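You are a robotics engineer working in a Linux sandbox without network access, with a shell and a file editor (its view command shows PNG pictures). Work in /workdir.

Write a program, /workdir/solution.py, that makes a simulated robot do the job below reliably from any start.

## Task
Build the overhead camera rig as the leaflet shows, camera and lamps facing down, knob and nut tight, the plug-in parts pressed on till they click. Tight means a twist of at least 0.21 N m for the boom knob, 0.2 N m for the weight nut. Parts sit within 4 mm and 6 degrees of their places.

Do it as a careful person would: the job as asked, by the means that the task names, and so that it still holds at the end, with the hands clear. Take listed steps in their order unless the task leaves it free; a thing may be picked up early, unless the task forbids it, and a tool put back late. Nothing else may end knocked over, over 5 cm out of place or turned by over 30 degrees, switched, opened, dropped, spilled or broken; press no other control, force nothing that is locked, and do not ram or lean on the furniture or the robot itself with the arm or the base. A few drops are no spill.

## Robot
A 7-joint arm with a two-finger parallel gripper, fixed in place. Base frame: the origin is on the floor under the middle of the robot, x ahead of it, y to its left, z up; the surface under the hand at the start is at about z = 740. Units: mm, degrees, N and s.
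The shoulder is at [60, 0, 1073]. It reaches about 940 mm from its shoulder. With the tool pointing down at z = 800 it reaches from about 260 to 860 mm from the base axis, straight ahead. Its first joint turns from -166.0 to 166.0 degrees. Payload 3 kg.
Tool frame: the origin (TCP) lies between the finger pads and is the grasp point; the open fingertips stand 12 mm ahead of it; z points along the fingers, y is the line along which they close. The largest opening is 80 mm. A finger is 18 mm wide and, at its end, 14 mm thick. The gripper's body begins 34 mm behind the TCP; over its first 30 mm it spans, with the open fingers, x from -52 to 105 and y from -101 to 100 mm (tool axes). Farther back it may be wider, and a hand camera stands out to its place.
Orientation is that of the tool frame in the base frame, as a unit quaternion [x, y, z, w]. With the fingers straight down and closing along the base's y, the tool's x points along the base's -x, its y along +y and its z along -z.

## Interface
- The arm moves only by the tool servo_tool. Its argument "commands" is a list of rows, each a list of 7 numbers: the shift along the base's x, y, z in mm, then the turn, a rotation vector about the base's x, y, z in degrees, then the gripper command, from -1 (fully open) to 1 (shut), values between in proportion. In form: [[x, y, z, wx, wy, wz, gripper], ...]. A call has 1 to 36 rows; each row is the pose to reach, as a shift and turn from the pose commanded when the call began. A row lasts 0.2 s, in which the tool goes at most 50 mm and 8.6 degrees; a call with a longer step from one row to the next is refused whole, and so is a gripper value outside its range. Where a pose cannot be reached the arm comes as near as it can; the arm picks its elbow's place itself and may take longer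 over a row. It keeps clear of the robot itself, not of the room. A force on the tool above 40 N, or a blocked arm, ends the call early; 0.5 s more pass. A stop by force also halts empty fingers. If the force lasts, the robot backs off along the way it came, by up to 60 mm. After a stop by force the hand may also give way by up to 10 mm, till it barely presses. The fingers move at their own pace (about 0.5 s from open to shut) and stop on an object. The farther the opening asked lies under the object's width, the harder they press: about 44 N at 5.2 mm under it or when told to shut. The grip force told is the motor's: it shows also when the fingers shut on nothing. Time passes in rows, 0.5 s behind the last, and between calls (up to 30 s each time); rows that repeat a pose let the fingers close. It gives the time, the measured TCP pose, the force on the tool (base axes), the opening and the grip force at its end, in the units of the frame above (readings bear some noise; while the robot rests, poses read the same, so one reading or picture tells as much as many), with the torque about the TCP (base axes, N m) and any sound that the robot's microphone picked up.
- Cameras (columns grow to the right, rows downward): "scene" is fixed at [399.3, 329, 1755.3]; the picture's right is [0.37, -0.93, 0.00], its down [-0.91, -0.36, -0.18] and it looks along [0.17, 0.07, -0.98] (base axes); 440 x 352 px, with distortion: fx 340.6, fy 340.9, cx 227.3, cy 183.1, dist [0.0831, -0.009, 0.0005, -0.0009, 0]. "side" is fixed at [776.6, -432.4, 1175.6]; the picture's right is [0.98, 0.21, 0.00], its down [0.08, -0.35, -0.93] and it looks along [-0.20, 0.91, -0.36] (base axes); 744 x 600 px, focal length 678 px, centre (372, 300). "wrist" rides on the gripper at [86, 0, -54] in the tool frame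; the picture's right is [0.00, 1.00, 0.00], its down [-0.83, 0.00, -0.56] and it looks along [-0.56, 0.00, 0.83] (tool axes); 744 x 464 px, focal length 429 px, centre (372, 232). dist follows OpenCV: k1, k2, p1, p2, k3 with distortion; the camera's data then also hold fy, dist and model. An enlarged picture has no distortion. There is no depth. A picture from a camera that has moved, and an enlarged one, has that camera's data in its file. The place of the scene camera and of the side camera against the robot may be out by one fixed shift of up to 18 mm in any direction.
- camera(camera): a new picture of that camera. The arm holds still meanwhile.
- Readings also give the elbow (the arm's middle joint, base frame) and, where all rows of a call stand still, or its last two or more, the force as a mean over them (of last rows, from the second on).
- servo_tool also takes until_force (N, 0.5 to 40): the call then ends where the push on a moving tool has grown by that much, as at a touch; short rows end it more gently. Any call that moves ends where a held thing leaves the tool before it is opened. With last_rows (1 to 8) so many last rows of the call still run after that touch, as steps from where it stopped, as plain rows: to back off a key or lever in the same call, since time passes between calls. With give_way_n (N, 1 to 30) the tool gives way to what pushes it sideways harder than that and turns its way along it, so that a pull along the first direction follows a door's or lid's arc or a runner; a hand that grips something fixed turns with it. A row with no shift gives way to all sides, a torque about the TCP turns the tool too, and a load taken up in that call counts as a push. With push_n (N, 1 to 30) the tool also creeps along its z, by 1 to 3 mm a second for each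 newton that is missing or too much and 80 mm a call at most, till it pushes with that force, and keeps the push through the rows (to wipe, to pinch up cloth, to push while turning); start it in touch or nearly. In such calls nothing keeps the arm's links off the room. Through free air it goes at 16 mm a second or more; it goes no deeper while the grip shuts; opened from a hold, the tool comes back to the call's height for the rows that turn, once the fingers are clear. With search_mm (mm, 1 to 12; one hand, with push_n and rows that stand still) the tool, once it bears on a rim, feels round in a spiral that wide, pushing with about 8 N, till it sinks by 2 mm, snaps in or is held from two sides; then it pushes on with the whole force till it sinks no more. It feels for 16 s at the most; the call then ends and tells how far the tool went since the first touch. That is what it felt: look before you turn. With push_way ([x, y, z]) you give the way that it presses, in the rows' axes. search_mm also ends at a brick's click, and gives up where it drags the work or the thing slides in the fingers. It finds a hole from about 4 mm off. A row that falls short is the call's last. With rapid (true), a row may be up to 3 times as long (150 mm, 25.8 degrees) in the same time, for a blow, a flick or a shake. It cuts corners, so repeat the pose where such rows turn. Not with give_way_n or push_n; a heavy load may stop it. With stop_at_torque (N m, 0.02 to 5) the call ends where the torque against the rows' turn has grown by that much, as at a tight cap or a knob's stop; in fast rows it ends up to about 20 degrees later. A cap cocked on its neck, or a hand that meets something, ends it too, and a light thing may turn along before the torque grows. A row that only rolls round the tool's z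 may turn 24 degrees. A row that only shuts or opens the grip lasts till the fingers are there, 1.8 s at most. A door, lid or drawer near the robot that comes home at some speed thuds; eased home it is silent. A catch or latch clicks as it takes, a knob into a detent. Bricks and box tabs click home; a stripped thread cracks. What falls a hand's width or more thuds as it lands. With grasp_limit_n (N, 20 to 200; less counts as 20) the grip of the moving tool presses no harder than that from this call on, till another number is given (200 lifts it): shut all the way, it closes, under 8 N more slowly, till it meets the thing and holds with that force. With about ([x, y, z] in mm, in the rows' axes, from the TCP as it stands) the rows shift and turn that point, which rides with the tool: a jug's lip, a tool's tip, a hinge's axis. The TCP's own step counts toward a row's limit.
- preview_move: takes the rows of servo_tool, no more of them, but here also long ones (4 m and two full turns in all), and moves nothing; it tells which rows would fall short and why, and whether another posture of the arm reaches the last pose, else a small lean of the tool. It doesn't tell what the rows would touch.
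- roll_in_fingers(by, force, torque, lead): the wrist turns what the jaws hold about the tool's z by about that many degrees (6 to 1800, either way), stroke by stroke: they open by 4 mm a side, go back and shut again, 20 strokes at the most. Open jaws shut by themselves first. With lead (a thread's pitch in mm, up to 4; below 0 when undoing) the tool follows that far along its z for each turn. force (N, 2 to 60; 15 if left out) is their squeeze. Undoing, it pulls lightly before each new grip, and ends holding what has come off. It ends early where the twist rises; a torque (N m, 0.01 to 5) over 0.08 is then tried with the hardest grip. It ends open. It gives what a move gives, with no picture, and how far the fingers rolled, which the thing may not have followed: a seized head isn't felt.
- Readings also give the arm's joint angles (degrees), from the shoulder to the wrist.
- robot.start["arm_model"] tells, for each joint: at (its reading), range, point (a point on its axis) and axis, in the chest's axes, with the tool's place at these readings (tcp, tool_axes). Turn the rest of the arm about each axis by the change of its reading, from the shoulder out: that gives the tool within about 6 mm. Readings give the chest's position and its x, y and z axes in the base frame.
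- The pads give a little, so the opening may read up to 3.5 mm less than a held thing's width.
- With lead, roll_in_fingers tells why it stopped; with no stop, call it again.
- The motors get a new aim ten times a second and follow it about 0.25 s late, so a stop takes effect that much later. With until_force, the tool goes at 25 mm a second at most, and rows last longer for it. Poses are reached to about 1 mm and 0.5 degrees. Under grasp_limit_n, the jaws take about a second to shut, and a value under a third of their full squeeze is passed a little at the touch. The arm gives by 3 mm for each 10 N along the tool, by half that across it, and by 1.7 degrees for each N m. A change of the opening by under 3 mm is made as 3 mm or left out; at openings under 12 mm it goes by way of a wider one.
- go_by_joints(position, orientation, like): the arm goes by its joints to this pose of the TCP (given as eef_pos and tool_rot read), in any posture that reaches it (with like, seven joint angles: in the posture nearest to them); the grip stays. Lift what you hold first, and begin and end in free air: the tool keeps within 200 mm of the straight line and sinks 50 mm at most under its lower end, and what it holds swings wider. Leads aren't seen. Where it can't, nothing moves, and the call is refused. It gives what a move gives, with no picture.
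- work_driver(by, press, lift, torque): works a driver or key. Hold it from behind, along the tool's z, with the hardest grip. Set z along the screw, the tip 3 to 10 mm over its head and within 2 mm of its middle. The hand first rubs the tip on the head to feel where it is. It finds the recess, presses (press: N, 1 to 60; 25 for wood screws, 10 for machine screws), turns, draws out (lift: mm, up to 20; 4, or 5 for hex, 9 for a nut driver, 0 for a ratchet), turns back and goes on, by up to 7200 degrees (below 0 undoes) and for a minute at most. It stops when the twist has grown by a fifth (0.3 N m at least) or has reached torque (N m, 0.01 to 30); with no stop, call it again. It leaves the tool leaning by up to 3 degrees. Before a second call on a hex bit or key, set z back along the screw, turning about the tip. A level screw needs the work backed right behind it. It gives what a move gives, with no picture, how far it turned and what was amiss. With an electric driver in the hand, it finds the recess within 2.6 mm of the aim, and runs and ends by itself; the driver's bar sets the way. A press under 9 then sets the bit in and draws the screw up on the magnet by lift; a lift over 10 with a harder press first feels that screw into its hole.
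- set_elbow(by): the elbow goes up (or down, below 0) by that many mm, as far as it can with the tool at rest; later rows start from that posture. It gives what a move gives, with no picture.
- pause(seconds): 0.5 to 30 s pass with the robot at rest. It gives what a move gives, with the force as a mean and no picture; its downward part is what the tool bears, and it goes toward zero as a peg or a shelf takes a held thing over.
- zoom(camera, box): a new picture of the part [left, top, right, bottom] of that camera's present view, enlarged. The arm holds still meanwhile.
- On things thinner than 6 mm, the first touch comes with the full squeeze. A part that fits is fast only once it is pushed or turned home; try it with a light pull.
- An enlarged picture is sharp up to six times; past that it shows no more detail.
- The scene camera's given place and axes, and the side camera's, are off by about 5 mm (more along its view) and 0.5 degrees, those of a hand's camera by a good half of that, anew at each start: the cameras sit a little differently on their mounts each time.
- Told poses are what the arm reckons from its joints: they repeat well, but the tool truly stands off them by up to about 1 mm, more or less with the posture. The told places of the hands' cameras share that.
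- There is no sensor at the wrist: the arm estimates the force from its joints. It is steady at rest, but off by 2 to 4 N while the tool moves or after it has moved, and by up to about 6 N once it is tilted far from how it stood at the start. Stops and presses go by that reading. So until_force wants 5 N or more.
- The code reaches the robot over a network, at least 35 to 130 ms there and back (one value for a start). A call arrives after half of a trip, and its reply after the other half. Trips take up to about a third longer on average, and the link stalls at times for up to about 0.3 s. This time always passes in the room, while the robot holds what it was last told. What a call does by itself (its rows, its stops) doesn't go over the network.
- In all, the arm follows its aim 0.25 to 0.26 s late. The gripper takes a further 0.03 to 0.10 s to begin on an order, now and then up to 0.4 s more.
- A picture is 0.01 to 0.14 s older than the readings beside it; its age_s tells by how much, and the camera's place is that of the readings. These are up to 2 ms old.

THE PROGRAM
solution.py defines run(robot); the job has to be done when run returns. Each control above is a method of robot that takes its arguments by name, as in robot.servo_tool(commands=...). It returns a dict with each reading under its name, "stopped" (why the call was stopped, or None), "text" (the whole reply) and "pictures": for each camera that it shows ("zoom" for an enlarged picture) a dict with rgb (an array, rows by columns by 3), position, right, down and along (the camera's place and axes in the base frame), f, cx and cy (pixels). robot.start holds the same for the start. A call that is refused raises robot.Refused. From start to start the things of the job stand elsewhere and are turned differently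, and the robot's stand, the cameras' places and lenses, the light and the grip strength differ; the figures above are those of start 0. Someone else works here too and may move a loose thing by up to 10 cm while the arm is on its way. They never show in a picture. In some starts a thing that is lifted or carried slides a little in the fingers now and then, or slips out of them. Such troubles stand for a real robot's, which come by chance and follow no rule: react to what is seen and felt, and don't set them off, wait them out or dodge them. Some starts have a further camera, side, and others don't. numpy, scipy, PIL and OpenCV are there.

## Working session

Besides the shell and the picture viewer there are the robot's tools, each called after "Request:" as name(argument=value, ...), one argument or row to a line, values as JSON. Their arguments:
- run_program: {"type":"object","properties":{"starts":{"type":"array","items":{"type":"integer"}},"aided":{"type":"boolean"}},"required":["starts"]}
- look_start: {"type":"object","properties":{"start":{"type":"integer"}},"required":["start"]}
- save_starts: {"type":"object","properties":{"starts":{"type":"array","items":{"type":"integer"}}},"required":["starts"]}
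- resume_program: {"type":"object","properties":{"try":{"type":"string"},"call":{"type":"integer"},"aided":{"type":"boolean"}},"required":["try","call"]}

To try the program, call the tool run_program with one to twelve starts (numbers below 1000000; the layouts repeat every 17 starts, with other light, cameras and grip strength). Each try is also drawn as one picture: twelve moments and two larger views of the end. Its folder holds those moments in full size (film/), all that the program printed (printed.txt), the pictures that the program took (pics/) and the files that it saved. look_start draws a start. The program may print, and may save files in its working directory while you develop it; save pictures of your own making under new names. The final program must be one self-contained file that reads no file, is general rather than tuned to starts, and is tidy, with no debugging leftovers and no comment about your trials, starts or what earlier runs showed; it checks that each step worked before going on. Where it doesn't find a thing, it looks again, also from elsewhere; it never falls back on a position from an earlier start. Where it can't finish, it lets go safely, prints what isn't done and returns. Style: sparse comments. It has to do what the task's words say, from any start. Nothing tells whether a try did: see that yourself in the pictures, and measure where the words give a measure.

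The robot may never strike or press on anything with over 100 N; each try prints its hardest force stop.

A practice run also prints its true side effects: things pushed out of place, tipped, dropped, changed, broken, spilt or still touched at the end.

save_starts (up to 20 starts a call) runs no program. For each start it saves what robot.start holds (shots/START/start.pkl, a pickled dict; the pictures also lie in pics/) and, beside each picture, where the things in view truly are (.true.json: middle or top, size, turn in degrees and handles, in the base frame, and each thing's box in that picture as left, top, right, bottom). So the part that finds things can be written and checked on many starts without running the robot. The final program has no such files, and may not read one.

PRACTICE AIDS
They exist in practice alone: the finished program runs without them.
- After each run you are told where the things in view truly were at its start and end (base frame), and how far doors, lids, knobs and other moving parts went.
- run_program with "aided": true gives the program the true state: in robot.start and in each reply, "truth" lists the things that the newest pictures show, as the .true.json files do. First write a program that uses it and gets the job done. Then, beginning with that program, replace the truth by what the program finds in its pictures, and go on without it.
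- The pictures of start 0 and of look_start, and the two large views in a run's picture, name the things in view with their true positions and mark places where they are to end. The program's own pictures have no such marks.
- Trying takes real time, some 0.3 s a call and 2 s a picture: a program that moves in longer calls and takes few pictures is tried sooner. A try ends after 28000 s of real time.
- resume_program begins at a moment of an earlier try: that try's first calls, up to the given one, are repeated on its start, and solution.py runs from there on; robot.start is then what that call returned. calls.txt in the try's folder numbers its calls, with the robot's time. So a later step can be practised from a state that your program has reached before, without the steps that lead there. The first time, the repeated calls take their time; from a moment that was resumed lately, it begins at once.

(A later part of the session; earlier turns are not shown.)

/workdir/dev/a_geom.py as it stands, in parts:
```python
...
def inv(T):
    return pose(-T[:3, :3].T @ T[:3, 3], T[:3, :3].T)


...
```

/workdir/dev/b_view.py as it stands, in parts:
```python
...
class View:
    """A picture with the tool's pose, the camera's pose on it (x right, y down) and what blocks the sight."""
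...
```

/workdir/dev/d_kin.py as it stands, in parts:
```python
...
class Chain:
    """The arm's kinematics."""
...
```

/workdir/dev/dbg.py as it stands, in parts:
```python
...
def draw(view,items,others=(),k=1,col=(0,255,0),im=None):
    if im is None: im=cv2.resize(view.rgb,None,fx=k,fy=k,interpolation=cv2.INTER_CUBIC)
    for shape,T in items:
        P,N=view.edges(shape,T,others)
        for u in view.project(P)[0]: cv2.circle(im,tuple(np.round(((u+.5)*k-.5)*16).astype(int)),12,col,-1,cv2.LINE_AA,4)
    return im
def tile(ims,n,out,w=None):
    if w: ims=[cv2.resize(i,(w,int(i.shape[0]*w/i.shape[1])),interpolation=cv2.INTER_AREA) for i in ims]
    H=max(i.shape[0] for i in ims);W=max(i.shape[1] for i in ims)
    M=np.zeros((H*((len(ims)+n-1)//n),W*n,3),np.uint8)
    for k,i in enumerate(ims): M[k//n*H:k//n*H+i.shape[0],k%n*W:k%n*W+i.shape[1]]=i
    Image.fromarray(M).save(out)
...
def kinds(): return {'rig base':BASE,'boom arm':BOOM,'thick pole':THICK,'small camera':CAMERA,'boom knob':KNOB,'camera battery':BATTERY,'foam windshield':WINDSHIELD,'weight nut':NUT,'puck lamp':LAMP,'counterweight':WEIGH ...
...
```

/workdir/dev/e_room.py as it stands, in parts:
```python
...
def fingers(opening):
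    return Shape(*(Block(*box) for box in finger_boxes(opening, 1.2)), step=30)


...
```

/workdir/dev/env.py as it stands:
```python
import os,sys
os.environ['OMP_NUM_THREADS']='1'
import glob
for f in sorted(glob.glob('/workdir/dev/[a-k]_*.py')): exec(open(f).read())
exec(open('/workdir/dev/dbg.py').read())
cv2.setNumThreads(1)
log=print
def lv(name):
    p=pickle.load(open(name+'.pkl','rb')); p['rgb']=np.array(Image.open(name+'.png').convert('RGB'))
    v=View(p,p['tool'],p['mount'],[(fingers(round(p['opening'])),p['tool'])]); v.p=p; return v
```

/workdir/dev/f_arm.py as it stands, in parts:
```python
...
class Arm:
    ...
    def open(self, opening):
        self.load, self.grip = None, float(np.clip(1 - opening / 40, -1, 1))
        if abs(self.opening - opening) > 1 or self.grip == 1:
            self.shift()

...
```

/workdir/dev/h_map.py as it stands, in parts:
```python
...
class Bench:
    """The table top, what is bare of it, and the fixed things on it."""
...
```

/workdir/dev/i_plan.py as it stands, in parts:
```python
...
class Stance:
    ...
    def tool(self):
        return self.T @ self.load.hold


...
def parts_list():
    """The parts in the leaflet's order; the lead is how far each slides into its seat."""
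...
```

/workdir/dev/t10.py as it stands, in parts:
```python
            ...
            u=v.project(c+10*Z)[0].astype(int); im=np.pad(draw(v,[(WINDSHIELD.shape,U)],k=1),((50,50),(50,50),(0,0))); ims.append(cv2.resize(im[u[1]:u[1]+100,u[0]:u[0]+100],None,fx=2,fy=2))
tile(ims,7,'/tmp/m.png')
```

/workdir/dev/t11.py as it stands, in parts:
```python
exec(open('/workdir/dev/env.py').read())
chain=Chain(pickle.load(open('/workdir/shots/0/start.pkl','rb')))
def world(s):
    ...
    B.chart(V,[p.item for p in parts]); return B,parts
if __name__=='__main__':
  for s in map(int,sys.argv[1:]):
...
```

```bash
cd /workdir; cut -c1-170 runs/*_start54/log.txt | head -90
```

```text
40|5 identify base [np.float64(0.71), np.float64(0.12)]
73|9 calibration 9 [ 2.2 -0.8 -1.5 -0.1 -0.1 -0.1 -0.9  0.4  0.2] 0.2897398593714898
73|9 calibration 9 [ 0.3 -0.2 -0.3 -0.  -0.  -0.  -0.  -0.   0.3] 0.2677668363895102
73|9 identify boom [np.float64(0.66), np.float64(0.2), np.float64(0.11)]
73|9 identify thick pole [np.float64(0.58)]
73|9 identify camera [np.float64(0.57)]
73|9 identify boom knob [np.float64(0.78)]
73|9 identify battery [np.float64(0.69)]
73|9 identify windshield [np.float64(0.8)]
73|9 identify counterweight [np.float64(0.81), np.float64(0.8), np.float64(0.77), np.float64(0.39), np.float64(0.36)]
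73|9 identify lamp [np.float64(0.66), np.float64(0.66), np.float64(0.21), np.float64(0.19)]
73|9 identify weight nut [np.float64(0.74)]
73|9 identify microphone [np.float64(0.77), np.float64(0.5)]
73|9 identify thin pole [np.float64(0.61), np.float64(0.22)]
94|9 table 740.4 [0.4 0.3 1.7] stopped in row 17: the force on the tool changed by as much as was asked; the commanded pose now lies on the row's line, as far along as th
95|9 calibration 9 [ 0.1 -0.  -0.2 -0.  -0.   0.   0.  -0.   0.2] 0.26893632119375727
95|9 calibration 9 [ 0. -0.  0. -0. -0. -0.  0.  0.  0.] 0.25433885978245496
95|9 site 7.6 [ 626.5 -246.2  740.4] [-1.   0.1 -0. ] []
95|9 aside thick pole [ 348.7 -479.8  740.4] 6.123233995736766e-17 [np.float64(2.0), np.float64(2.0)]
133|10 examine thick pole 0.66 0.78 [78.] [1.2 0.1]
138|11 examine thick pole 0.68 0.83 [168.] [0.3 0. ]
146|11 grip thick pole 27 27.1 [ 1.3 -0.8  0.7]
146|12 gauge 0.56 0.62 [ 0.3  0.8 -0.3] [0.1 0.5 0.6]
162|13 gauge 0.53 0.6 [ 0.3  0.2 -1.3] [ 0.1 -1.8 -0.4]
170|13 press 5 [-1.4  1.   6.4] [-0.5  0.   1.6] 
173|14 examine thick pole 0.66 0.77 [74.] [1.6 0.4]
173|14 fetch thick pole [(np.float64(2.1), 15), (np.float64(7.9), 75)] [ 3.8  0.  71.2]
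188|15 examine thick pole 0.75 0.63 [99.] [0.5 0.1]
192|16 examine thick pole 0.72 0.64 [181.] [0.5 0. ]
200|16 grip thick pole 27 27.1 [ 1.4 -0.3  0.2]
200|17 gauge 0.61 0.67 [-0.2  1.  -0. ] [0.1 0.4 0.5]
222|20 gauge 0.61 0.72 [-2.  -0.1 -0.5] [ 0.2 10.2  0.5]
222|20 track 0.83 [0.5 0.3]
222|20 aim 0.0 [0. 0. 0.] [0. 0. 0.]
230|21 gauge 0.68 0.8 [-0.5  0.  -1.6] [-0.  -3.7 -0.1]
297|21 press 8 [ 0.2 -2.8  1.7] [-0.1 -0.4 22.1] 
360|21 press 14 [-0.2 -1.6  1.8] [ 0.  -0.4 22.1] 
366|21   reply stopped in row 2: it sank and bears again, or is held from two sides; the commanded pose i None
371|21 press 10 [-3.6 -0.  12.3] [-0.1 -4.4 16.8] 
374|21 TROUBLE the thick pole does not go in
388|24 gauge 0.6 0.68 [ 0.8 -0.1  2. ] [-0.   0.5 -0.1]
388|24 track 0.9 [0.4 0.4]
388|24 aim 0.61 [ 0.1 -0.3 -0.3] [-0.   0.   0.7]
393|25 gauge 0.66 0.72 [ 0.1  0.  -0. ] [-0. -0. -0.]
457|25 press 8 [ 1.2 -0.8 -0.3] [ 0.5 -0.2 16.7] 
520|25 press 14 [ 1.8 -0.4 -0.5] [ 0.8  0.3 16.6] 
540|25 press 10 [-1.   0.3 11. ] [-1.5 -3.6 12. ] 
543|25 TROUBLE the thick pole does not go in
556|28 gauge 0.5 0.59 [-3.4 -0.2  2.5] [-0.   0.5 -0.4]
556|28 track 0.91 [0.2 0.2]
556|28 aim 0.56 [ 0.  -0.3 -0.4] [ 0.  -0.   0.6]
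562|29 gauge 0.6 0.66 [ 0.  0. -0.] [-0.  -0.1 -0.1]
630|29 press 8 [ 1.2 -0.2  1.2] [0.2 0.7 7.6] 
692|29 press 14 [0.5 1.1 1.9] [0.3 1.2 6.9] 
709|29   reply stopped in row 2: it sank and bears again, or is held from two sides; the commanded pose i None
709|29 press 10 [1.6 1.2 7. ] [ -1.1  11.7 -16.1] 
709|29 press 31 [1.6 1.2 7. ] [ -1.1  11.7 -16.1] 
723|32 track 0.84 [0.2 0.5]
723|32 judge thick pole 0.24 0.55 [-0.3  0.5 -3.2] 5.2 False
761|37 track 0.64 [0.9 0.2]
761|37 identify thick pole [np.float64(0.25), np.float64(0.25), np.float64(0.15)]
785|40 track 0.62 [0.2 0. ]
785|40 identify thick pole [np.float64(0.25), np.float64(0.25), np.float64(0.15)]
808|43 track 0.62 [0.2 0.6]
808|43 identify thick pole [np.float64(0.25), np.float64(0.23), np.float64(0.15)]
808|43 TROUBLE the thick pole is not to be seen
846|48 track 0.65 [0.1 0.1]
846|48 identify thick pole [np.float64(0.26), np.float64(0.25), np.float64(0.15)]
870|51 track 0.63 [0.1 0.2]
870|51 identify thick pole [np.float64(0.25), np.float64(0.25), np.float64(0.15)]
896|54 track 0.63 [0.2 0.4]
896|54 identify thick pole [np.float64(0.25), np.float64(0.23), np.float64(0.15)]
896|54 TROUBLE the thick pole is not to be seen
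936|59 track 0.66 [0.2 0.4]
936|59 identify thick pole [np.float64(0.25), np.float64(0.25), np.float64(0.15)]
960|62 track 0.63 [0.2 0.2]
960|62 identify thick pole [np.float64(0.27), np.float64(0.25), np.float64(0.15)]
985|65 track 0.63 [0.  0.1]
985|65 identify thick pole [np.float64(0.25), np.float64(0.23), np.float64(0.15)]
985|65 TROUBLE the thick pole is not to be seen
1026|70 track 0.65 [0.3 0. ]
1026|70 identify thick pole [np.float64(0.28), np.float64(0.25), np.float64(0.15)]
1050|73 track 0.63 [0.1 0.3]
1050|73 identify thick pole [np.float64(0.25), np.float64(0.25), np.float64(0.14)]
1076|76 track 0.63 [0.  0.5]
1076|76 identify thick pole [np.float64(0.25), np.float64(0.23), np.float64(0.15)]
1076|76 TROUBLE the thick pole is not to be seen
1116|81 track 0.65 [0.3 0.3]
1116|81 identify thick pole [np.float64(0.27), np.float64(0.25), np.float64(0.16)]
1141|84 track 0.63 [0.1 0.1]
```

```bash
cd /workdir; cat > lg.sh <<'E'
d=$(ls -d runs/*_start$1 | tail -1); sed -e 's/np.float64(\([^)]*\))/\1/g' -e 's/  */ /g' $d/log.txt | grep -v -E "${2:-identify|calibration}" | cut -c1-${3:-130}
E
sh lg.sh 56 | tail -42; grep -h table runs/019_start56/log.txt | cut -c60-400
cat > dev/show.py <<'E'
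exec(open('/workdir/dev/env.py').read())
KINDS={k.name:k for k in kinds().values()}
def rv(s,n):
    d=sorted(glob.glob(f'/workdir/runs/*_start{s}'))[-1] if '/' not in str(s) else s
    p=pickle.load(open(f'{d}/v{n:03d}.pkl','rb')); p['rgb']=np.array(Image.open(f'{d}/v{n:03d}.jpg').convert('RGB'))
    v=View(p,p['tool'],p['mount'],[(fingers(round(p['opening'])),p['tool'])]); v.p=p; v.dir=d
    v.parts=parts_list()
    for x,(T,b) in zip(v.parts,p['parts']): x.T,x.built=T,b
    v.load=p['load'] and (KINDS[p['load'][0]].shape,v.tool@inv(p['load'][1]))
    return v
def bench_of(v):
    B=Bench(740,np.zeros(3)); B.__dict__.update(pickle.load(open(v.dir+'/bench.pkl','rb'))); return B
chain=Chain(pickle.load(open('/workdir/shots/0/start.pkl','rb')))
if __name__=='__main__':
    ims=[]
    for a in sys.argv[3:]:
        s,ns=a.split(':')
        for n in ns.split(','):
            v=rv(s,int(n.strip('r'))); th=[x.item for x in v.parts if x.T is not None]; im=v.rgb.copy()
            if 'r' not in n:
                if v.load: im=draw(v,[v.load],col=(255,0,255),im=im); v.blinds.append(v.load)
                for t in th: im=draw(v,[t],[o for o in th if o is not t],im=im)
            cv2.putText(im,f'{s}:{n}',(4,22),0,0.8,(255,255,0),2); ims.append(im)
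    tile(ims,int(sys.argv[1]),'/tmp/m.png',int(sys.argv[2]))
E
python3 dev/show.py 3 560 54:17,19,20,21,23,25
```

```text
136|11 gauge 0.94 1.0 [-0.6 -0.9 -0.2] [ 0. 0.5 -0.7]
162|14 gauge 0.98 1.04 [ 0.1 -0.1 0. ] [-0.1 -0.3 0.4]
162|14 track 0.85 [0.1 0.6]
162|14 aim 0.73 [-0. 0. -0.1] [-0. -0. 0.4]
169|15 gauge 0.95 1.01 [ 0. -0. 0.] [-0. -0.1 0.1]
181|15 press 8 [-2. -0.3 8.3] [-0.2 -0. 1.2] 
185|15 reply None snap
185|15 press 31 [-2.9 0.6 20.1] [-0.2 -0.1 -0.1] snap
202|18 track 0.76 [0.6 0.2]
202|18 judge thick pole 0.93 0.79 [ 0.2 0.2 -0. ] 0.6 True
202|18 fetch thin pole [(0.0, 0), (0.0, 0)] [ 0. 0. 83.2]
213|19 examine thin pole 0.83 0.95 [118.] [0.7 0.8]
220|20 examine thin pole 0.79 0.89 [224.] [0.1 0.1]
227|20 grip thin pole 23 22.3 [-0. -0.2 0.7]
227|21 gauge 0.74 0.8 [-1.1 -1. -0.3] [ 0.6 -0.3 -0.5]
243|24 gauge 0.78 0.84 [-0.1 0.1 -0.2] [ 0.1 0.2 -0.1]
243|24 track 0.92 [0.6 0.2]
243|24 aim 0.87 [-0.2 -0.1 -0.1] [-0. 0. 0.1]
248|25 gauge 0.82 0.88 [ 0.1 -0. -0.1] [ 0. 0. -0.]
260|25 press 8 [-2. -0.6 8.7] [ 0.6 -0.1 1.5] 
265|25 reply None snap
265|25 press 31 [-8.9 0.9 23.9] [0.3 0.1 0.1] snap
281|28 track 0.71 [0.3 0.4]
281|28 judge thin pole 0.85 0.96 [-0.1 -0.1 -0. ] 0.3 True
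281|28 fetch boom [(1.5, 0), (0.0, 0)] [ 0. 0. 14.9]
291|29 examine boom 0.81 0.82 [173.] [0.5 0.1]
295|30 examine boom 0.81 0.88 [322.] [0.2 0. ]
301|30 grip boom 32 31.7 [0.4 0. 1.6]
301|31 gauge 0.84 0.9 [-0.7 -0.9 -0.1] [ 0. 0.3 -0.1]
318|34 gauge 0.85 0.91 [-0.1 -0.1 -0. ] [-0. -0.2 0.1]
318|34 track 0.87 [0.6 0.3]
318|34 aim 0.76 [ 0.1 -0. 0. ] [ 0. 0. -0.2]
323|35 gauge 0.84 0.9 [ 0. -0. 0.] [-0. 0.1 0. ]
338|35 press 8 [0.8 3.2 8.9] [0.5 0.8 0.7] 
350|36 TROUBLE the arm does not reach its aim
350|36 TROUBLE the hand can't get at the boom
350|36 TROUBLE the hand can't get at the boom
350|36 TROUBLE the hand can't get at the boom
350|36 TROUBLE the hand can't get at the boom
350|36 TROUBLE the hand can't get at the boom
350|36 TROUBLE the hand can't get at the boom
350|36 END cpu 86
 on the tool changed by as much as was asked; the commanded pose now lies on the row's line, as far along as the tool got
```

View /tmp/m.png

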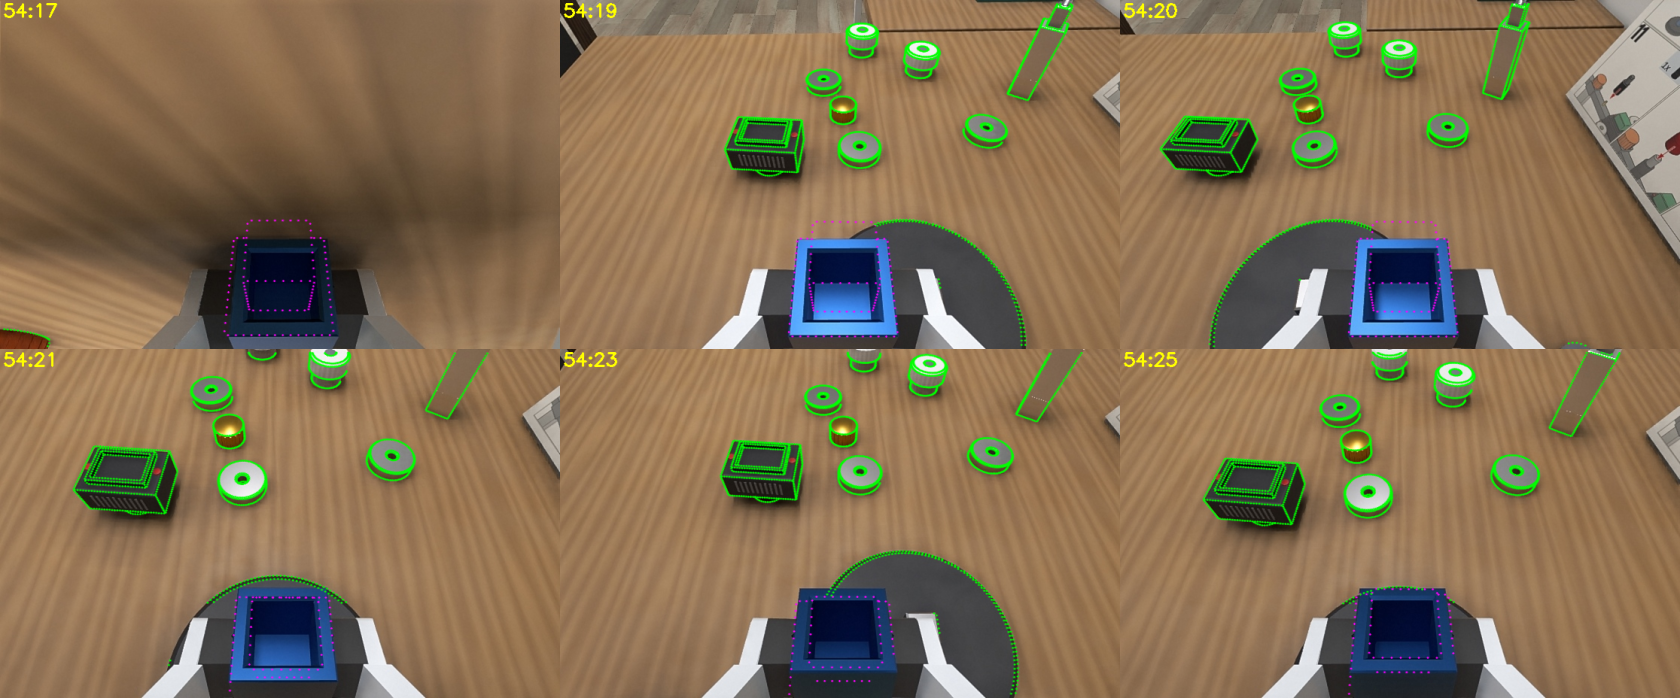

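```bash
cd /workdir; ls dev; wc -l dev/[a-k]_*.py dev/z_dev.py; cat build.sh dev/build.sh 2>/dev/null
```

```text
a_geom.py
b_view.py
c_parts.py
d_kin.py
dbg.py
dims.py
e1.py
e10.py
e2.py
e3.py
e4.py
e5.py
e5h.py
e6.py
e7.py
e8.py
e9.py
e_room.py
env.py
f_arm.py
g_find.py
h_map.py
i_plan.py
j_eyes.py
k_job.py
lay.py
layouts.pkl
par.pkl
par2.pkl
show.py
t1.py
t10.py
t11.py
t12.py
t2.py
t3.py
t4.py
t5.py
t6.py
t7.py
t8.py
t9.py
t_ik.py
x0.py
x1.py
y_collect.py
z_dev.py
  211 dev/a_geom.py
  147 dev/b_view.py
   88 dev/c_parts.py
   74 dev/d_kin.py
   69 dev/e_room.py
   99 dev/f_arm.py
  106 dev/g_find.py
  127 dev/h_map.py
  289 dev/i_plan.py
  249 dev/j_eyes.py
  352 dev/k_job.py
   26 dev/z_dev.py
 1837 total
cd /workdir/dev; for f in "$@"; do cat $f*.py; done > ../solution.py; python3 -m py_compile ../solution.py
```

```bash
cd /workdir/dev; cat a_geom.py b_view.py c_parts.py
```

```text
import contextlib
import copy
import dataclasses
import functools
import itertools

import cv2
import numpy as np
from scipy.sparse.csgraph import dijkstra
from scipy.spatial import cKDTree
from scipy.spatial.transform import Rotation

X, Y, Z = np.eye(3)


def unit(v):
    return v / (np.linalg.norm(v, axis=-1, keepdims=True) + 1e-12)


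def turn(axis, degrees):
    return cv2.Rodrigues(np.radians(degrees) * np.asarray(axis, float))[0]


def rotvec(R):
    return np.degrees(cv2.Rodrigues(np.ascontiguousarray(R[:3, :3]))[0].ravel())


def pose(p=(0, 0, 0), R=None):
    T = np.eye(4)
    T[:3, 3] = p
    if R is not None:
        T[:3, :3] = R
    return T


def inv(T):
    return pose(-T[:3, :3].T @ T[:3, 3], T[:3, :3].T)


def apply(T, P):
    return np.asarray(P, float) @ T[:3, :3].T + T[:3, 3]


def shifted(T, d):
    return pose(T[:3, 3] + d, T[:3, :3])


def nudged(T, d, about):
    """T shifted by d[:3] and turned by the rotation vector d[3:] about a point."""
    R = turn(d[3:], 1)
    return pose(about + d[:3] + R @ (T[:3, 3] - about), R @ T[:3, :3])


def gap(A, B):
    """Distance and angle between two poses."""
    return np.linalg.norm(A[:3, 3] - B[:3, 3]), np.linalg.norm(rotvec(A[:3, :3] @ B[:3, :3].T))


def between(A, B, s):
    R = turn(rotvec(B[:3, :3] @ A[:3, :3].T), s) @ A[:3, :3]
    return pose(A[:3, 3] + s * (B[:3, 3] - A[:3, 3]), R)


def lean(way):
    """The angle of a direction from the upright."""
    return np.degrees(np.arccos(np.clip(way[..., 2], -1, 1)))


def spins(axis, radians):
    K = np.cross(np.eye(3), axis)
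    a = np.asarray(radians)[..., None, None]
    return np.eye(3) + np.sin(a) * K + (1 - np.cos(a)) * (K @ K)


def spread(length, step, least=1):
    n = max(least, int(round(length / step)))
    return (np.arange(n) + 0.5) / n


class Block:
    """A box along its owner's axes."""

    def __init__(self, x, y, z, paint=None, hole=None):
        spans = [s if np.ndim(s) else (-s / 2, s / 2) for s in (x, y, z)]
        self.lo, self.hi = np.array(spans, float).T
        self.paint, self.hole = paint, hole
        self.planes = np.vstack([np.c_[np.eye(3), -self.hi], np.c_[-np.eye(3), self.lo]])
        self.corners = np.array(list(itertools.product(*spans)), float)

    def creases(self, step):
        size, out = self.hi - self.lo, []
        for a, i, j in itertools.product(range(3), (0, 1), (0, 1)):
            if size[a] > 3:
                u = np.roll([[s, i, j] for s in spread(size[a], step, 2)], a, axis=1)
                out.append(np.c_[self.lo + u * size, np.tile(np.eye(3)[a], (len(u), 1))])
        return np.vstack(out)

    def outline(self, eye, step):
        return np.zeros((0, 6))

    def skin(self, step):
        size, out = self.hi - self.lo, []
        for a, side in itertools.product(range(3), (0, 1)):
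            grid = itertools.product([side], spread(size[(a + 1) % 3], step), spread(size[(a + 2) % 3], step))
            u = np.roll(list(grid), a, axis=1)
            out.append(np.c_[self.lo + u * size, np.tile(np.eye(3)[a] * (2 * side - 1), (len(u), 1))])
        return np.vstack(out)


class Rod:
    """An upright cylinder, or a cone if the diameter is a pair."""

    def __init__(self, diameter, z, paint=None, hole=None, at=(0, 0), rims=(0, 1)):
        self.r, self.z = np.broadcast_to(diameter, 2) / 2, np.array(z, float)
        self.at, self.paint, self.hole, self.rims = np.array([*at, 0.0]), paint, hole, rims
        self.slope = (self.r[1] - self.r[0]) / (z[1] - z[0])
        n = self.spokes(np.arange(32) / 32) - self.slope * Z
        side = np.c_[n, -(n @ (self.at + z[0] * Z)) - self.r[0] * 0.997] / np.hypot(1, self.slope)
        self.planes = np.vstack([side, [0, 0, 1, -z[1]], [0, 0, -1, z[0]]])
        self.corners = np.vstack([self.at + h * Z + r * self.spokes(np.arange(16) / 16) for h, r in zip(z, self.r)])
        self.lo, self.hi = self.corners.min(axis=0), self.corners.max(axis=0)

    @staticmethod
    def spokes(turns):
        a = 2 * np.pi * np.asarray(turns)
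        return np.c_[np.cos(a), np.sin(a), 0 * a]

    def creases(self, step):
        out = [np.zeros((0, 6))]
        for i in self.rims:
            d = self.spokes(spread(2 * np.pi * self.r[i], step, 12))
            out.append(np.c_[self.at + self.z[i] * Z + self.r[i] * d, np.cross(Z, d)])
        return np.vstack(out)

    def outline(self, eye, step):
        e, out = eye - self.at, [np.zeros((0, 6))]
        c = (self.r[0] + self.slope * (e[2] - self.z[0])) / max(np.hypot(e[0], e[1]), 1e-6)
        for sign in (-1, 1) if abs(c) < 0.98 else ():
            d = self.spokes([(np.arctan2(e[1], e[0]) + sign * np.arccos(c)) / (2 * np.pi)])
            a, b = self.at + np.outer(self.z, Z) + self.r[:, None] * d
            s = spread(np.linalg.norm(b - a), step)[:, None]
            out.append(np.c_[a + s * (b - a), np.tile(unit(b - a), (len(s), 1))])
        return np.vstack(out)

    def skin(self, step):
        out = []
        for s in spread(np.hypot(np.ptp(self.z), np.ptp(self.r)), step):
            r, z = np.interp(s, (0, 1), self.r), np.interp(s, (0, 1), self.z)
            d = self.spokes(spread(2 * np.pi * r, step, 6))
            out.append(np.c_[self.at + z * Z + r * d, unit(d - self.slope * Z)])
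        for i in (0, 1):
            for r in spread(self.r[i], step) * self.r[i]:
                d = self.spokes(spread(2 * np.pi * r, step, 3))
                out.append(np.c_[self.at + self.z[i] * Z + r * d, np.tile((2 * i - 1) * Z, (len(d), 1))])
        return np.vstack(out)


def depth_in(solid, P):
    return -(P @ solid.planes[:, :3].T + solid.planes[:, 3]).max(axis=1)


def crossing(planes, P, D):
    """The stretch of each ray P + t D that lies within a convex solid."""
    height, rate = P @ planes[:, :3].T + planes[:, 3], D @ planes[:, :3].T
    rate = np.where(np.abs(rate) < 1e-9, 1e-9, rate)
    t = -height / rate
    return np.where(rate < 0, t, 0).max(axis=1).clip(0), np.where(rate > 0, t, 1e6).min(axis=1)


class Shape:
    """A thing made of convex solids, each with one hole at most."""

    def __init__(self, *solids, step=2.0):
        self.solids, self.step = solids, step
        holes = [s.hole for s in solids if s.hole]
        self.creases = np.vstack([s.creases(step) for s in (*solids, *holes)])
        skins, self.paints = [], []
        for s in solids:
            skin = s.skin(max(4.0, 1.5 * step))
            keep = self.depth(skin[:, :3] + 0.5 * skin[:, 3:]) < 0
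            if s.hole:
                keep &= depth_in(s.hole, skin[:, :3]) < -0.5
            skins.append(skin[keep])
            self.paints += [s.paint] * keep.sum()
        self.skin, self.paints = np.vstack(skins), np.array(self.paints)
        cloud = np.vstack([self.creases[:, :3], self.skin[:, :3]])
        self.cloud = cloud[np.unique(np.round(cloud / 4), axis=0, return_index=True)[1]]
        self.corners = np.vstack([s.corners for s in solids])
        lo, hi = self.corners.min(axis=0), self.corners.max(axis=0)
        self.middle, self.size = (lo + hi) / 2, hi - lo
        self.radius = np.linalg.norm(self.corners - self.middle, axis=1).max()

    def hides(self, P, eye, slack=0.4):
        D, far = unit(eye - P), np.linalg.norm(eye - P, axis=1)
        hidden = np.zeros(len(P), bool)
        for s in self.solids:
            a, b = crossing(s.planes, P, D)
            b = np.minimum(b, far)
            through = b - a
            if s.hole:
                c, d = crossing(s.hole.planes, P, D)
                through -= (np.minimum(b, d) - np.maximum(a, c)).clip(0)
            hidden |= through > slack
        return hidden

    def edges(self, eye):
        E = np.vstack([self.creases] + [s.outline(eye, self.step) for s in self.solids])
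        return E[~self.hides(E[:, :3], eye)]

    def depth(self, P):
        return np.max([depth_in(s, P) for s in self.solids], axis=0)


PAINTS = ("black", "grey", "steel", "white", "blue", "green", "orange", "brass", "red", "wood")


def above(x, limit, width):
    return 0.5 + 0.5 * np.tanh((x - limit) / width)


class View:
    """A picture with the tool's pose, the camera's pose on it (x right, y down) and what blocks the sight."""

    def __init__(self, picture, tool, mount, blinds=()):
        self.rgb = np.ascontiguousarray(picture["rgb"], np.uint8)
        self.f, self.centre = picture["f"], np.array([picture["cx"], picture["cy"]]) - 0.5
        self.tool, self.blinds = tool, list(blinds)
        self.tone = cv2.GaussianBlur(np.log(self.rgb.astype(np.float32) + 25), (0, 0), 1.0)
        self.remount(mount)

    def remount(self, mount):
        self.mount, self.camera = mount, self.tool @ mount
        self.eye = self.camera[:3, 3]

    def at(self, tool):
        """The same view as if the tool stood at another pose."""
        view = copy.copy(self)
        view.tool, view.blinds = tool, [(shape, tool @ inv(self.tool) @ T) for shape, T in self.blinds]
        view.remount(self.mount)
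        return view

    def paints(self):
        """How much each pixel looks like each paint; the table top sets the tint and the brightness."""
        r, g, b = np.log(cv2.GaussianBlur(self.rgb.astype(np.float32), (0, 0), 0.8) + 8).transpose(2, 0, 1)
        r, b = r - g, b - g
        wood = (np.abs(r - 0.29) < 0.16) & (np.abs(b + 0.35) < 0.12) & (self.cover(self.blinds) == 0)
        if wood.mean() > 0.03:
            r, b = r - np.median(r[wood]) + 0.27, b - np.median(b[wood]) - 0.345
        g = g - (np.median(g[wood]) if wood.mean() > 0.03 else 4.8)
        plain = above(b - r, -0.4, 0.07) * above(r, -0.27, 0.07) * above(-b, -0.27, 0.07) * above(b, -0.3, 0.07)
        return np.array([
            plain * above(-g, 0.25, 0.2), plain * above(-g, -0.35, 0.2), plain * above(g, -0.6, 0.25),
            plain * above(g, -0.3, 0.25), above(b, 0.2, 0.08) * above(-r, 0.2, 0.1),
            above(-r, 0.22, 0.08) * above(-b, 0.1, 0.08), above(r, 0.54, 0.07) * above(-b, 0.45, 0.1),
            above(-b, 0.62, 0.08) * above(-r, -0.6, 0.08), above(r, 0.65, 0.1) * above(b, -0.45, 0.1),
            above(-np.hypot(r - 0.28, b + 0.35), -0.17, 0.03)], np.float32)

    def cover(self, items, grow=1):
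        """The pixels that these things take up."""
        mask = np.zeros(self.rgb.shape[:2], np.uint8)
        for shape, T in items:
            for solid in shape.solids:
                uv, z = self.project(apply(T, solid.corners))
                if z.min() > 5:
                    cv2.fillConvexPoly(mask, cv2.convexHull(np.round(uv).astype(np.int32)), 1)
        return cv2.dilate(mask, np.ones((2 * grow + 1,) * 2))

    def flatten(self, image, origin, across, along, size):
        """The image as it falls on a plane, which is given by a corner and the steps of its two axes."""
        K = np.array([[self.f, 0, self.centre[0]], [0, self.f, self.centre[1]], [0, 0, 1]])
        H = K @ self.camera[:3, :3].T @ np.c_[across, along, origin - self.eye]
        return cv2.warpPerspective(image, H, size, flags=cv2.INTER_LINEAR | cv2.WARP_INVERSE_MAP)

    def project(self, P):
        Q = (P - self.eye) @ self.camera[:3, :3]
        z = np.maximum(Q[..., 2], 1.0)
        return self.centre + self.f * Q[..., :2] / z[..., None], z

    def sees(self, P, others=(), border=4):
        uv, z = self.project(P)
        ok = (z > 20) & np.all((uv > border) & (uv < np.array(self.rgb.shape[1::-1]) - border), axis=1)
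        ray = unit(P - self.eye)
        for shape, T in (*self.blinds, *others):
            to = apply(T, shape.middle) - self.eye
            near = np.flatnonzero(ok & (to @ to - (ray @ to) ** 2 < (shape.radius + 2) ** 2))
            if len(near):
                ok[near] = ~shape.hides(apply(inv(T), P[near]), apply(inv(T), self.eye))
        return ok

    def edges(self, shape, T, others=()):
        """Points of the shape's visible edges, and the normals of their planes of sight."""
        E = shape.edges(apply(inv(T), self.eye))
        P = apply(T, E[:, :3])
        N = np.cross(unit(P - self.eye), E[:, 3:] @ T[:3, :3].T)
        ok = (np.linalg.norm(N, axis=1) > 0.3) & self.sees(P, others)
        return P[ok], unit(N[ok])

    def steps(self, P, N, reach):
        """Where, in mm along N, the picture has sharp steps near each point, and how clear they are."""
        uv, z = self.project(P)
        n = self.project(P + 0.1 * N)[0] - uv
        t = unit(self.project(P + 0.1 * unit(np.cross(N, P - self.eye)))[0] - uv)
        across = np.c_[-t[:, 1], t[:, 0]]
        scale = 10 * np.sum(n * across, axis=1)
        half = int(reach * np.median(np.abs(scale))) + 7
        k = np.arange(-half, half + 1)
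        profile = 0
        for side in np.linspace(-1, 1, 5) * min(3, 2 * np.median(np.abs(scale))):
            at = ((uv + side * t)[:, None] + k[None, :, None] * across[:, None]).astype(np.float32)
            profile += cv2.remap(self.tone, at[..., 0], at[..., 1], cv2.INTER_LINEAR, None, cv2.BORDER_REPLICATE)
        slope = np.gradient(profile / 5, axis=1)
        sharp = np.linalg.norm(slope - 0.7 * cv2.blur(slope, (11, 1)), axis=2)
        a, b, c = sharp[:, :-2], sharp[:, 1:-1], sharp[:, 2:]
        peak = (b >= a) & (b > c) & (b >= 0.35 * cv2.dilate(b, np.ones((1, 11))))
        fine = np.clip(0.5 * (a - c) / np.minimum(a - 2 * b + c, -1e-6), -0.5, 0.5)
        clear = peak * b ** 2 / (b ** 2 + 0.02 ** 2)
        best = np.argsort(-clear, axis=1)[:, :8]
        offset = (k[1:-1] + fine) / scale[:, None]
        return np.take_along_axis(offset, best, 1), np.take_along_axis(clear, best, 1)


def sightings(items, views, reach, others=(), within=None):
    """Edge points of the items in all views, with their normals and the picture's steps near them."""
    found = [(np.zeros((0, 3)), np.zeros((0, 3)), np.zeros((0, 8)), np.zeros((0, 8)))]
    for view, item in itertools.product(views, items):
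        P, N = view.edges(*item, [*others, *(i for i in items if i is not item)])
        if within:
            near = np.linalg.norm(P - within[0], axis=1) < within[1]
            P, N = P[near], N[near]
        if len(P) > 2:
            found.append((P, N, *view.steps(P, N, reach)))
    return [np.vstack(column) for column in zip(*found)]


def fit(items, views, slack, others=(), sigmas=(1.5, 0.7, 0.35), axes=np.eye(3), within=None):
    """The rigid motion that lays the items on the pictures' edges, and the share of edges that agree.

    slack holds the expected error along and about the axes; within, a point and a radius, limits the edges used.
    """
    basis = np.kron(np.eye(2), axes) * np.asarray(slack, float)
    about = within[0] if within else apply(items[0][1], items[0][0].middle)
    D, x, score = np.eye(4), np.zeros(6), 0.0
    for sigma in sigmas:
        P, N, offset, clear = sightings([(s, D @ T) for s, T in items], views, 2.5 * sigma, others, within)
        if len(P) < 12:
            return np.eye(4), 0.0
        J = np.c_[N, np.radians(np.cross(P - apply(D, about), N))] @ basis
        dx = np.zeros(6)
        for _ in range(10):
            vote = clear * np.exp(-0.5 * ((offset - (J @ dx)[:, None]) / sigma) ** 2)
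            total = vote.sum(axis=1)
            weighted = J.T * total / (total + 0.3) * 0.25 / sigma ** 2
            aim = (vote * offset).sum(axis=1) / (total + 1e-9)
            dx = np.linalg.solve(weighted @ J + np.eye(6), weighted @ aim - x)
        x = x + dx
        D, score = nudged(np.eye(4), basis @ x, about), vote.max(axis=1).mean()
    return D, score


def boom_shape():
    solids = [
        Rod(30, (0, 13.6), "grey", at=(-70, 0)),
        Rod(7.8, (13.6, 55), at=(-70, 0)),
        Block((-59, -16), 19.8, (0, 13.6), "grey"),
        Block(32, 32, (0, 19.6), "grey", Block(13.5, 13.5, (-0.01, 19.61))),
        Block((16, 101), 19.8, (0, 13.6), "grey"),
        Rod(5.5, (13.6, 24.2), at=(62, 0)),
        Block((101, 169), 51.4, (0, 3.8), "grey", Rod(35, (-0.01, 3.81), at=(135, 0))),
        Block((101, 169), 51.4, (3.8, 13.5), "grey", Block((104.2, 165.8), 45.4, (3.79, 13.51))),
    ]
    for side in (-1, 1):
        at = (135, 62 * side)
        solids.append(Rod(42.7, (0, 11.5), "grey", Rod(33.2, (-0.01, 11.51), at=at), at=at))
        solids.append(Block((127, 143), sorted((25.7 * side, 42 * side)), (0, 11), "grey"))
    return Shape(*solids, step=2.5)


def blind(diameter, depth):
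    return Rod(diameter, (-0.01, depth), rims=(0,))


class Kind:
    """A sort of part.

    symmetry: equal turns about z (0: round). tilts: the turns (axis, degrees) in which it can rest.
    grips: the closing axis, the width, and the faces' span along the other two axes.
    skirt: the height that the fingers must keep above at its seat.
    """

    def __init__(self, name, shape, symmetry, paint, tilts, grips, skirt=2.0, joint="loose"):
        self.name, self.shape, self.symmetry, self.paint = name, shape, symmetry, paint
        self.grips, self.skirt, self.joint = grips, skirt, joint
        self.rests = [self.resting(turn(*tilt)) for tilt in tilts]

    def resting(self, R, floor=0.0):
        """The pose in which it lies on a floor, turned by R, with its middle over the origin."""
        return pose(np.r_[-(R @ self.shape.middle)[:2], floor - (self.shape.corners @ R[2]).min()], R)

    def alike(self, step=15):
        return [pose(R=turn(Z, a)) for a in np.arange(0, 360, 360 / self.symmetry if self.symmetry else step)]


UP, SIDE, FLANK, OVER = (Z, 0), (Y, 90), (X, 90), (X, 180)
AXIS = (0, 0)

BASE = Kind("base", Shape(
    Rod(130, (0, 15.7), "black"), Rod((130, 122.2), (15.7, 20), "black", rims=(1,)),
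    Block(18, 18, (20, 40.6), "steel"), step=2.5),
    4, "black", [UP], [(1, 18, (-8, 8), (22, 40))])
THICK = Kind("thick pole", Shape(
    Block(27, 27, (0, 85), "blue", Block(18.6, 18.6, (-0.01, 23))), Block(15.2, 15.2, (85, 104), "steel")),
    4, "blue", [SIDE, UP], [(1, 27, (-12, 12), (25, 84))], joint="snap")
THIN = Kind("thin pole", Shape(
    Block(23, 23, (0, 79.7), "steel", Block(15.8, 15.8, (-0.01, 21))), Block(13, 13, (79.7, 98.3), "steel"),
    Rod(8, (98.3, 111.8), "steel")),
    4, "steel", [UP, SIDE], [(1, 23, (-10, 10), (25, 79))], joint="snap")
BOOM = Kind("boom", boom_shape(), 1, "grey", [UP], [
    (1, 32, (-15, 15), (1, 19)), (1, 20, (27, 90), (1, 13)), (1, 20, (-46, -27), (1, 13))])
KNOB = Kind("boom knob", Shape(Rod(33, (0, 17), "orange", blind(9, 14)), step=1.5),
            0, "orange", [UP, OVER, SIDE], [(1, 33, AXIS, (1, 17)), (2, 18, (-10, 10), (-10, 10))], 3, "screw")
WEIGHT = Kind("counterweight", Shape(
    Rod(39.8, (0, 8.8), "steel", Rod(9.3, (-0.01, 8.81))),
    Rod((39.8, 38.4), (8.8, 10), "steel", Rod((9.3, 11.4), (8.79, 10.01), rims=(1,)), rims=(1,)), step=1.5),
    0, "steel", [UP], [(1, 40, AXIS, (0, 10))], 1.5)
NUT = Kind("weight nut", Shape(Rod(27, (0, 15.9), "brass", blind(9, 13)), step=1.5),
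           0, "brass", [UP, OVER, SIDE], [(1, 27, AXIS, (1, 16)), (2, 17, (-8, 8), (-8, 8))], 3, "screw")
CAMERA = Kind("camera", Shape(
    Rod(31, (0, 13), "black"), Block(58, 41.2, (13, 37.3), "black"),
    Block(41.9, 29.6, (37.3, 42), "black", Block(36.7, 24.6, (38, 42.01)))),
    2, "black", [UP, OVER, FLANK, SIDE], [(1, 43, (-24, 24), (14, 37)), (0, 59, (-17, 17), (14, 37))], 24.5)
BATTERY = Kind("battery", Shape(
    Block(36, 24, (0, 17.6), "green"), Block(33.4, 21.4, (17.6, 19), "green"), step=1.5),
    2, "green", [UP, OVER, FLANK, SIDE], [(1, 24, (-17, 17), (1, 17)), (0, 36, (-11, 11), (1, 17))], 7, "snap")
LAMP = Kind("lamp", Shape(
    Rod(31.6, (0, 13.7), "white"), Rod(40.2, (13.7, 27.7), "white"),
    Rod((40.2, 36.2), (27.7, 30), "white", rims=(1,)), Rod(12, (30, 30.2), rims=(1,)), step=1.5),
    0, "white", [UP, OVER, SIDE], [(1, 40, AXIS, (14, 28)), (2, 30, (-10, 10), (-10, 10))], 16)
MICROPHONE = Kind("microphone", Shape(
    Rod(19.7, (0, 30), "black", blind(6.5, 12)), Rod(14, (30, 45.5), "steel"),
    Rod((14, 10), (45.5, 47.6), "steel", rims=(1,)), step=1.5),
    0, "black", [SIDE, UP], [(1, 20, AXIS, (1, 29)), (2, 48, (-4, 4), (-4, 4))], joint="snap")
WINDSHIELD = Kind("windshield", Shape(
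    Rod(28, (0, 17.5), "red", blind(15, 17)), Rod((28, 25.2), (17.5, 24.4), "red", rims=()),
    Rod((25.2, 13.2), (24.4, 30), "red", rims=()), step=1.5),
    0, "red", [UP, SIDE], [(1, 28, AXIS, (1, 19))], joint="snap")
```

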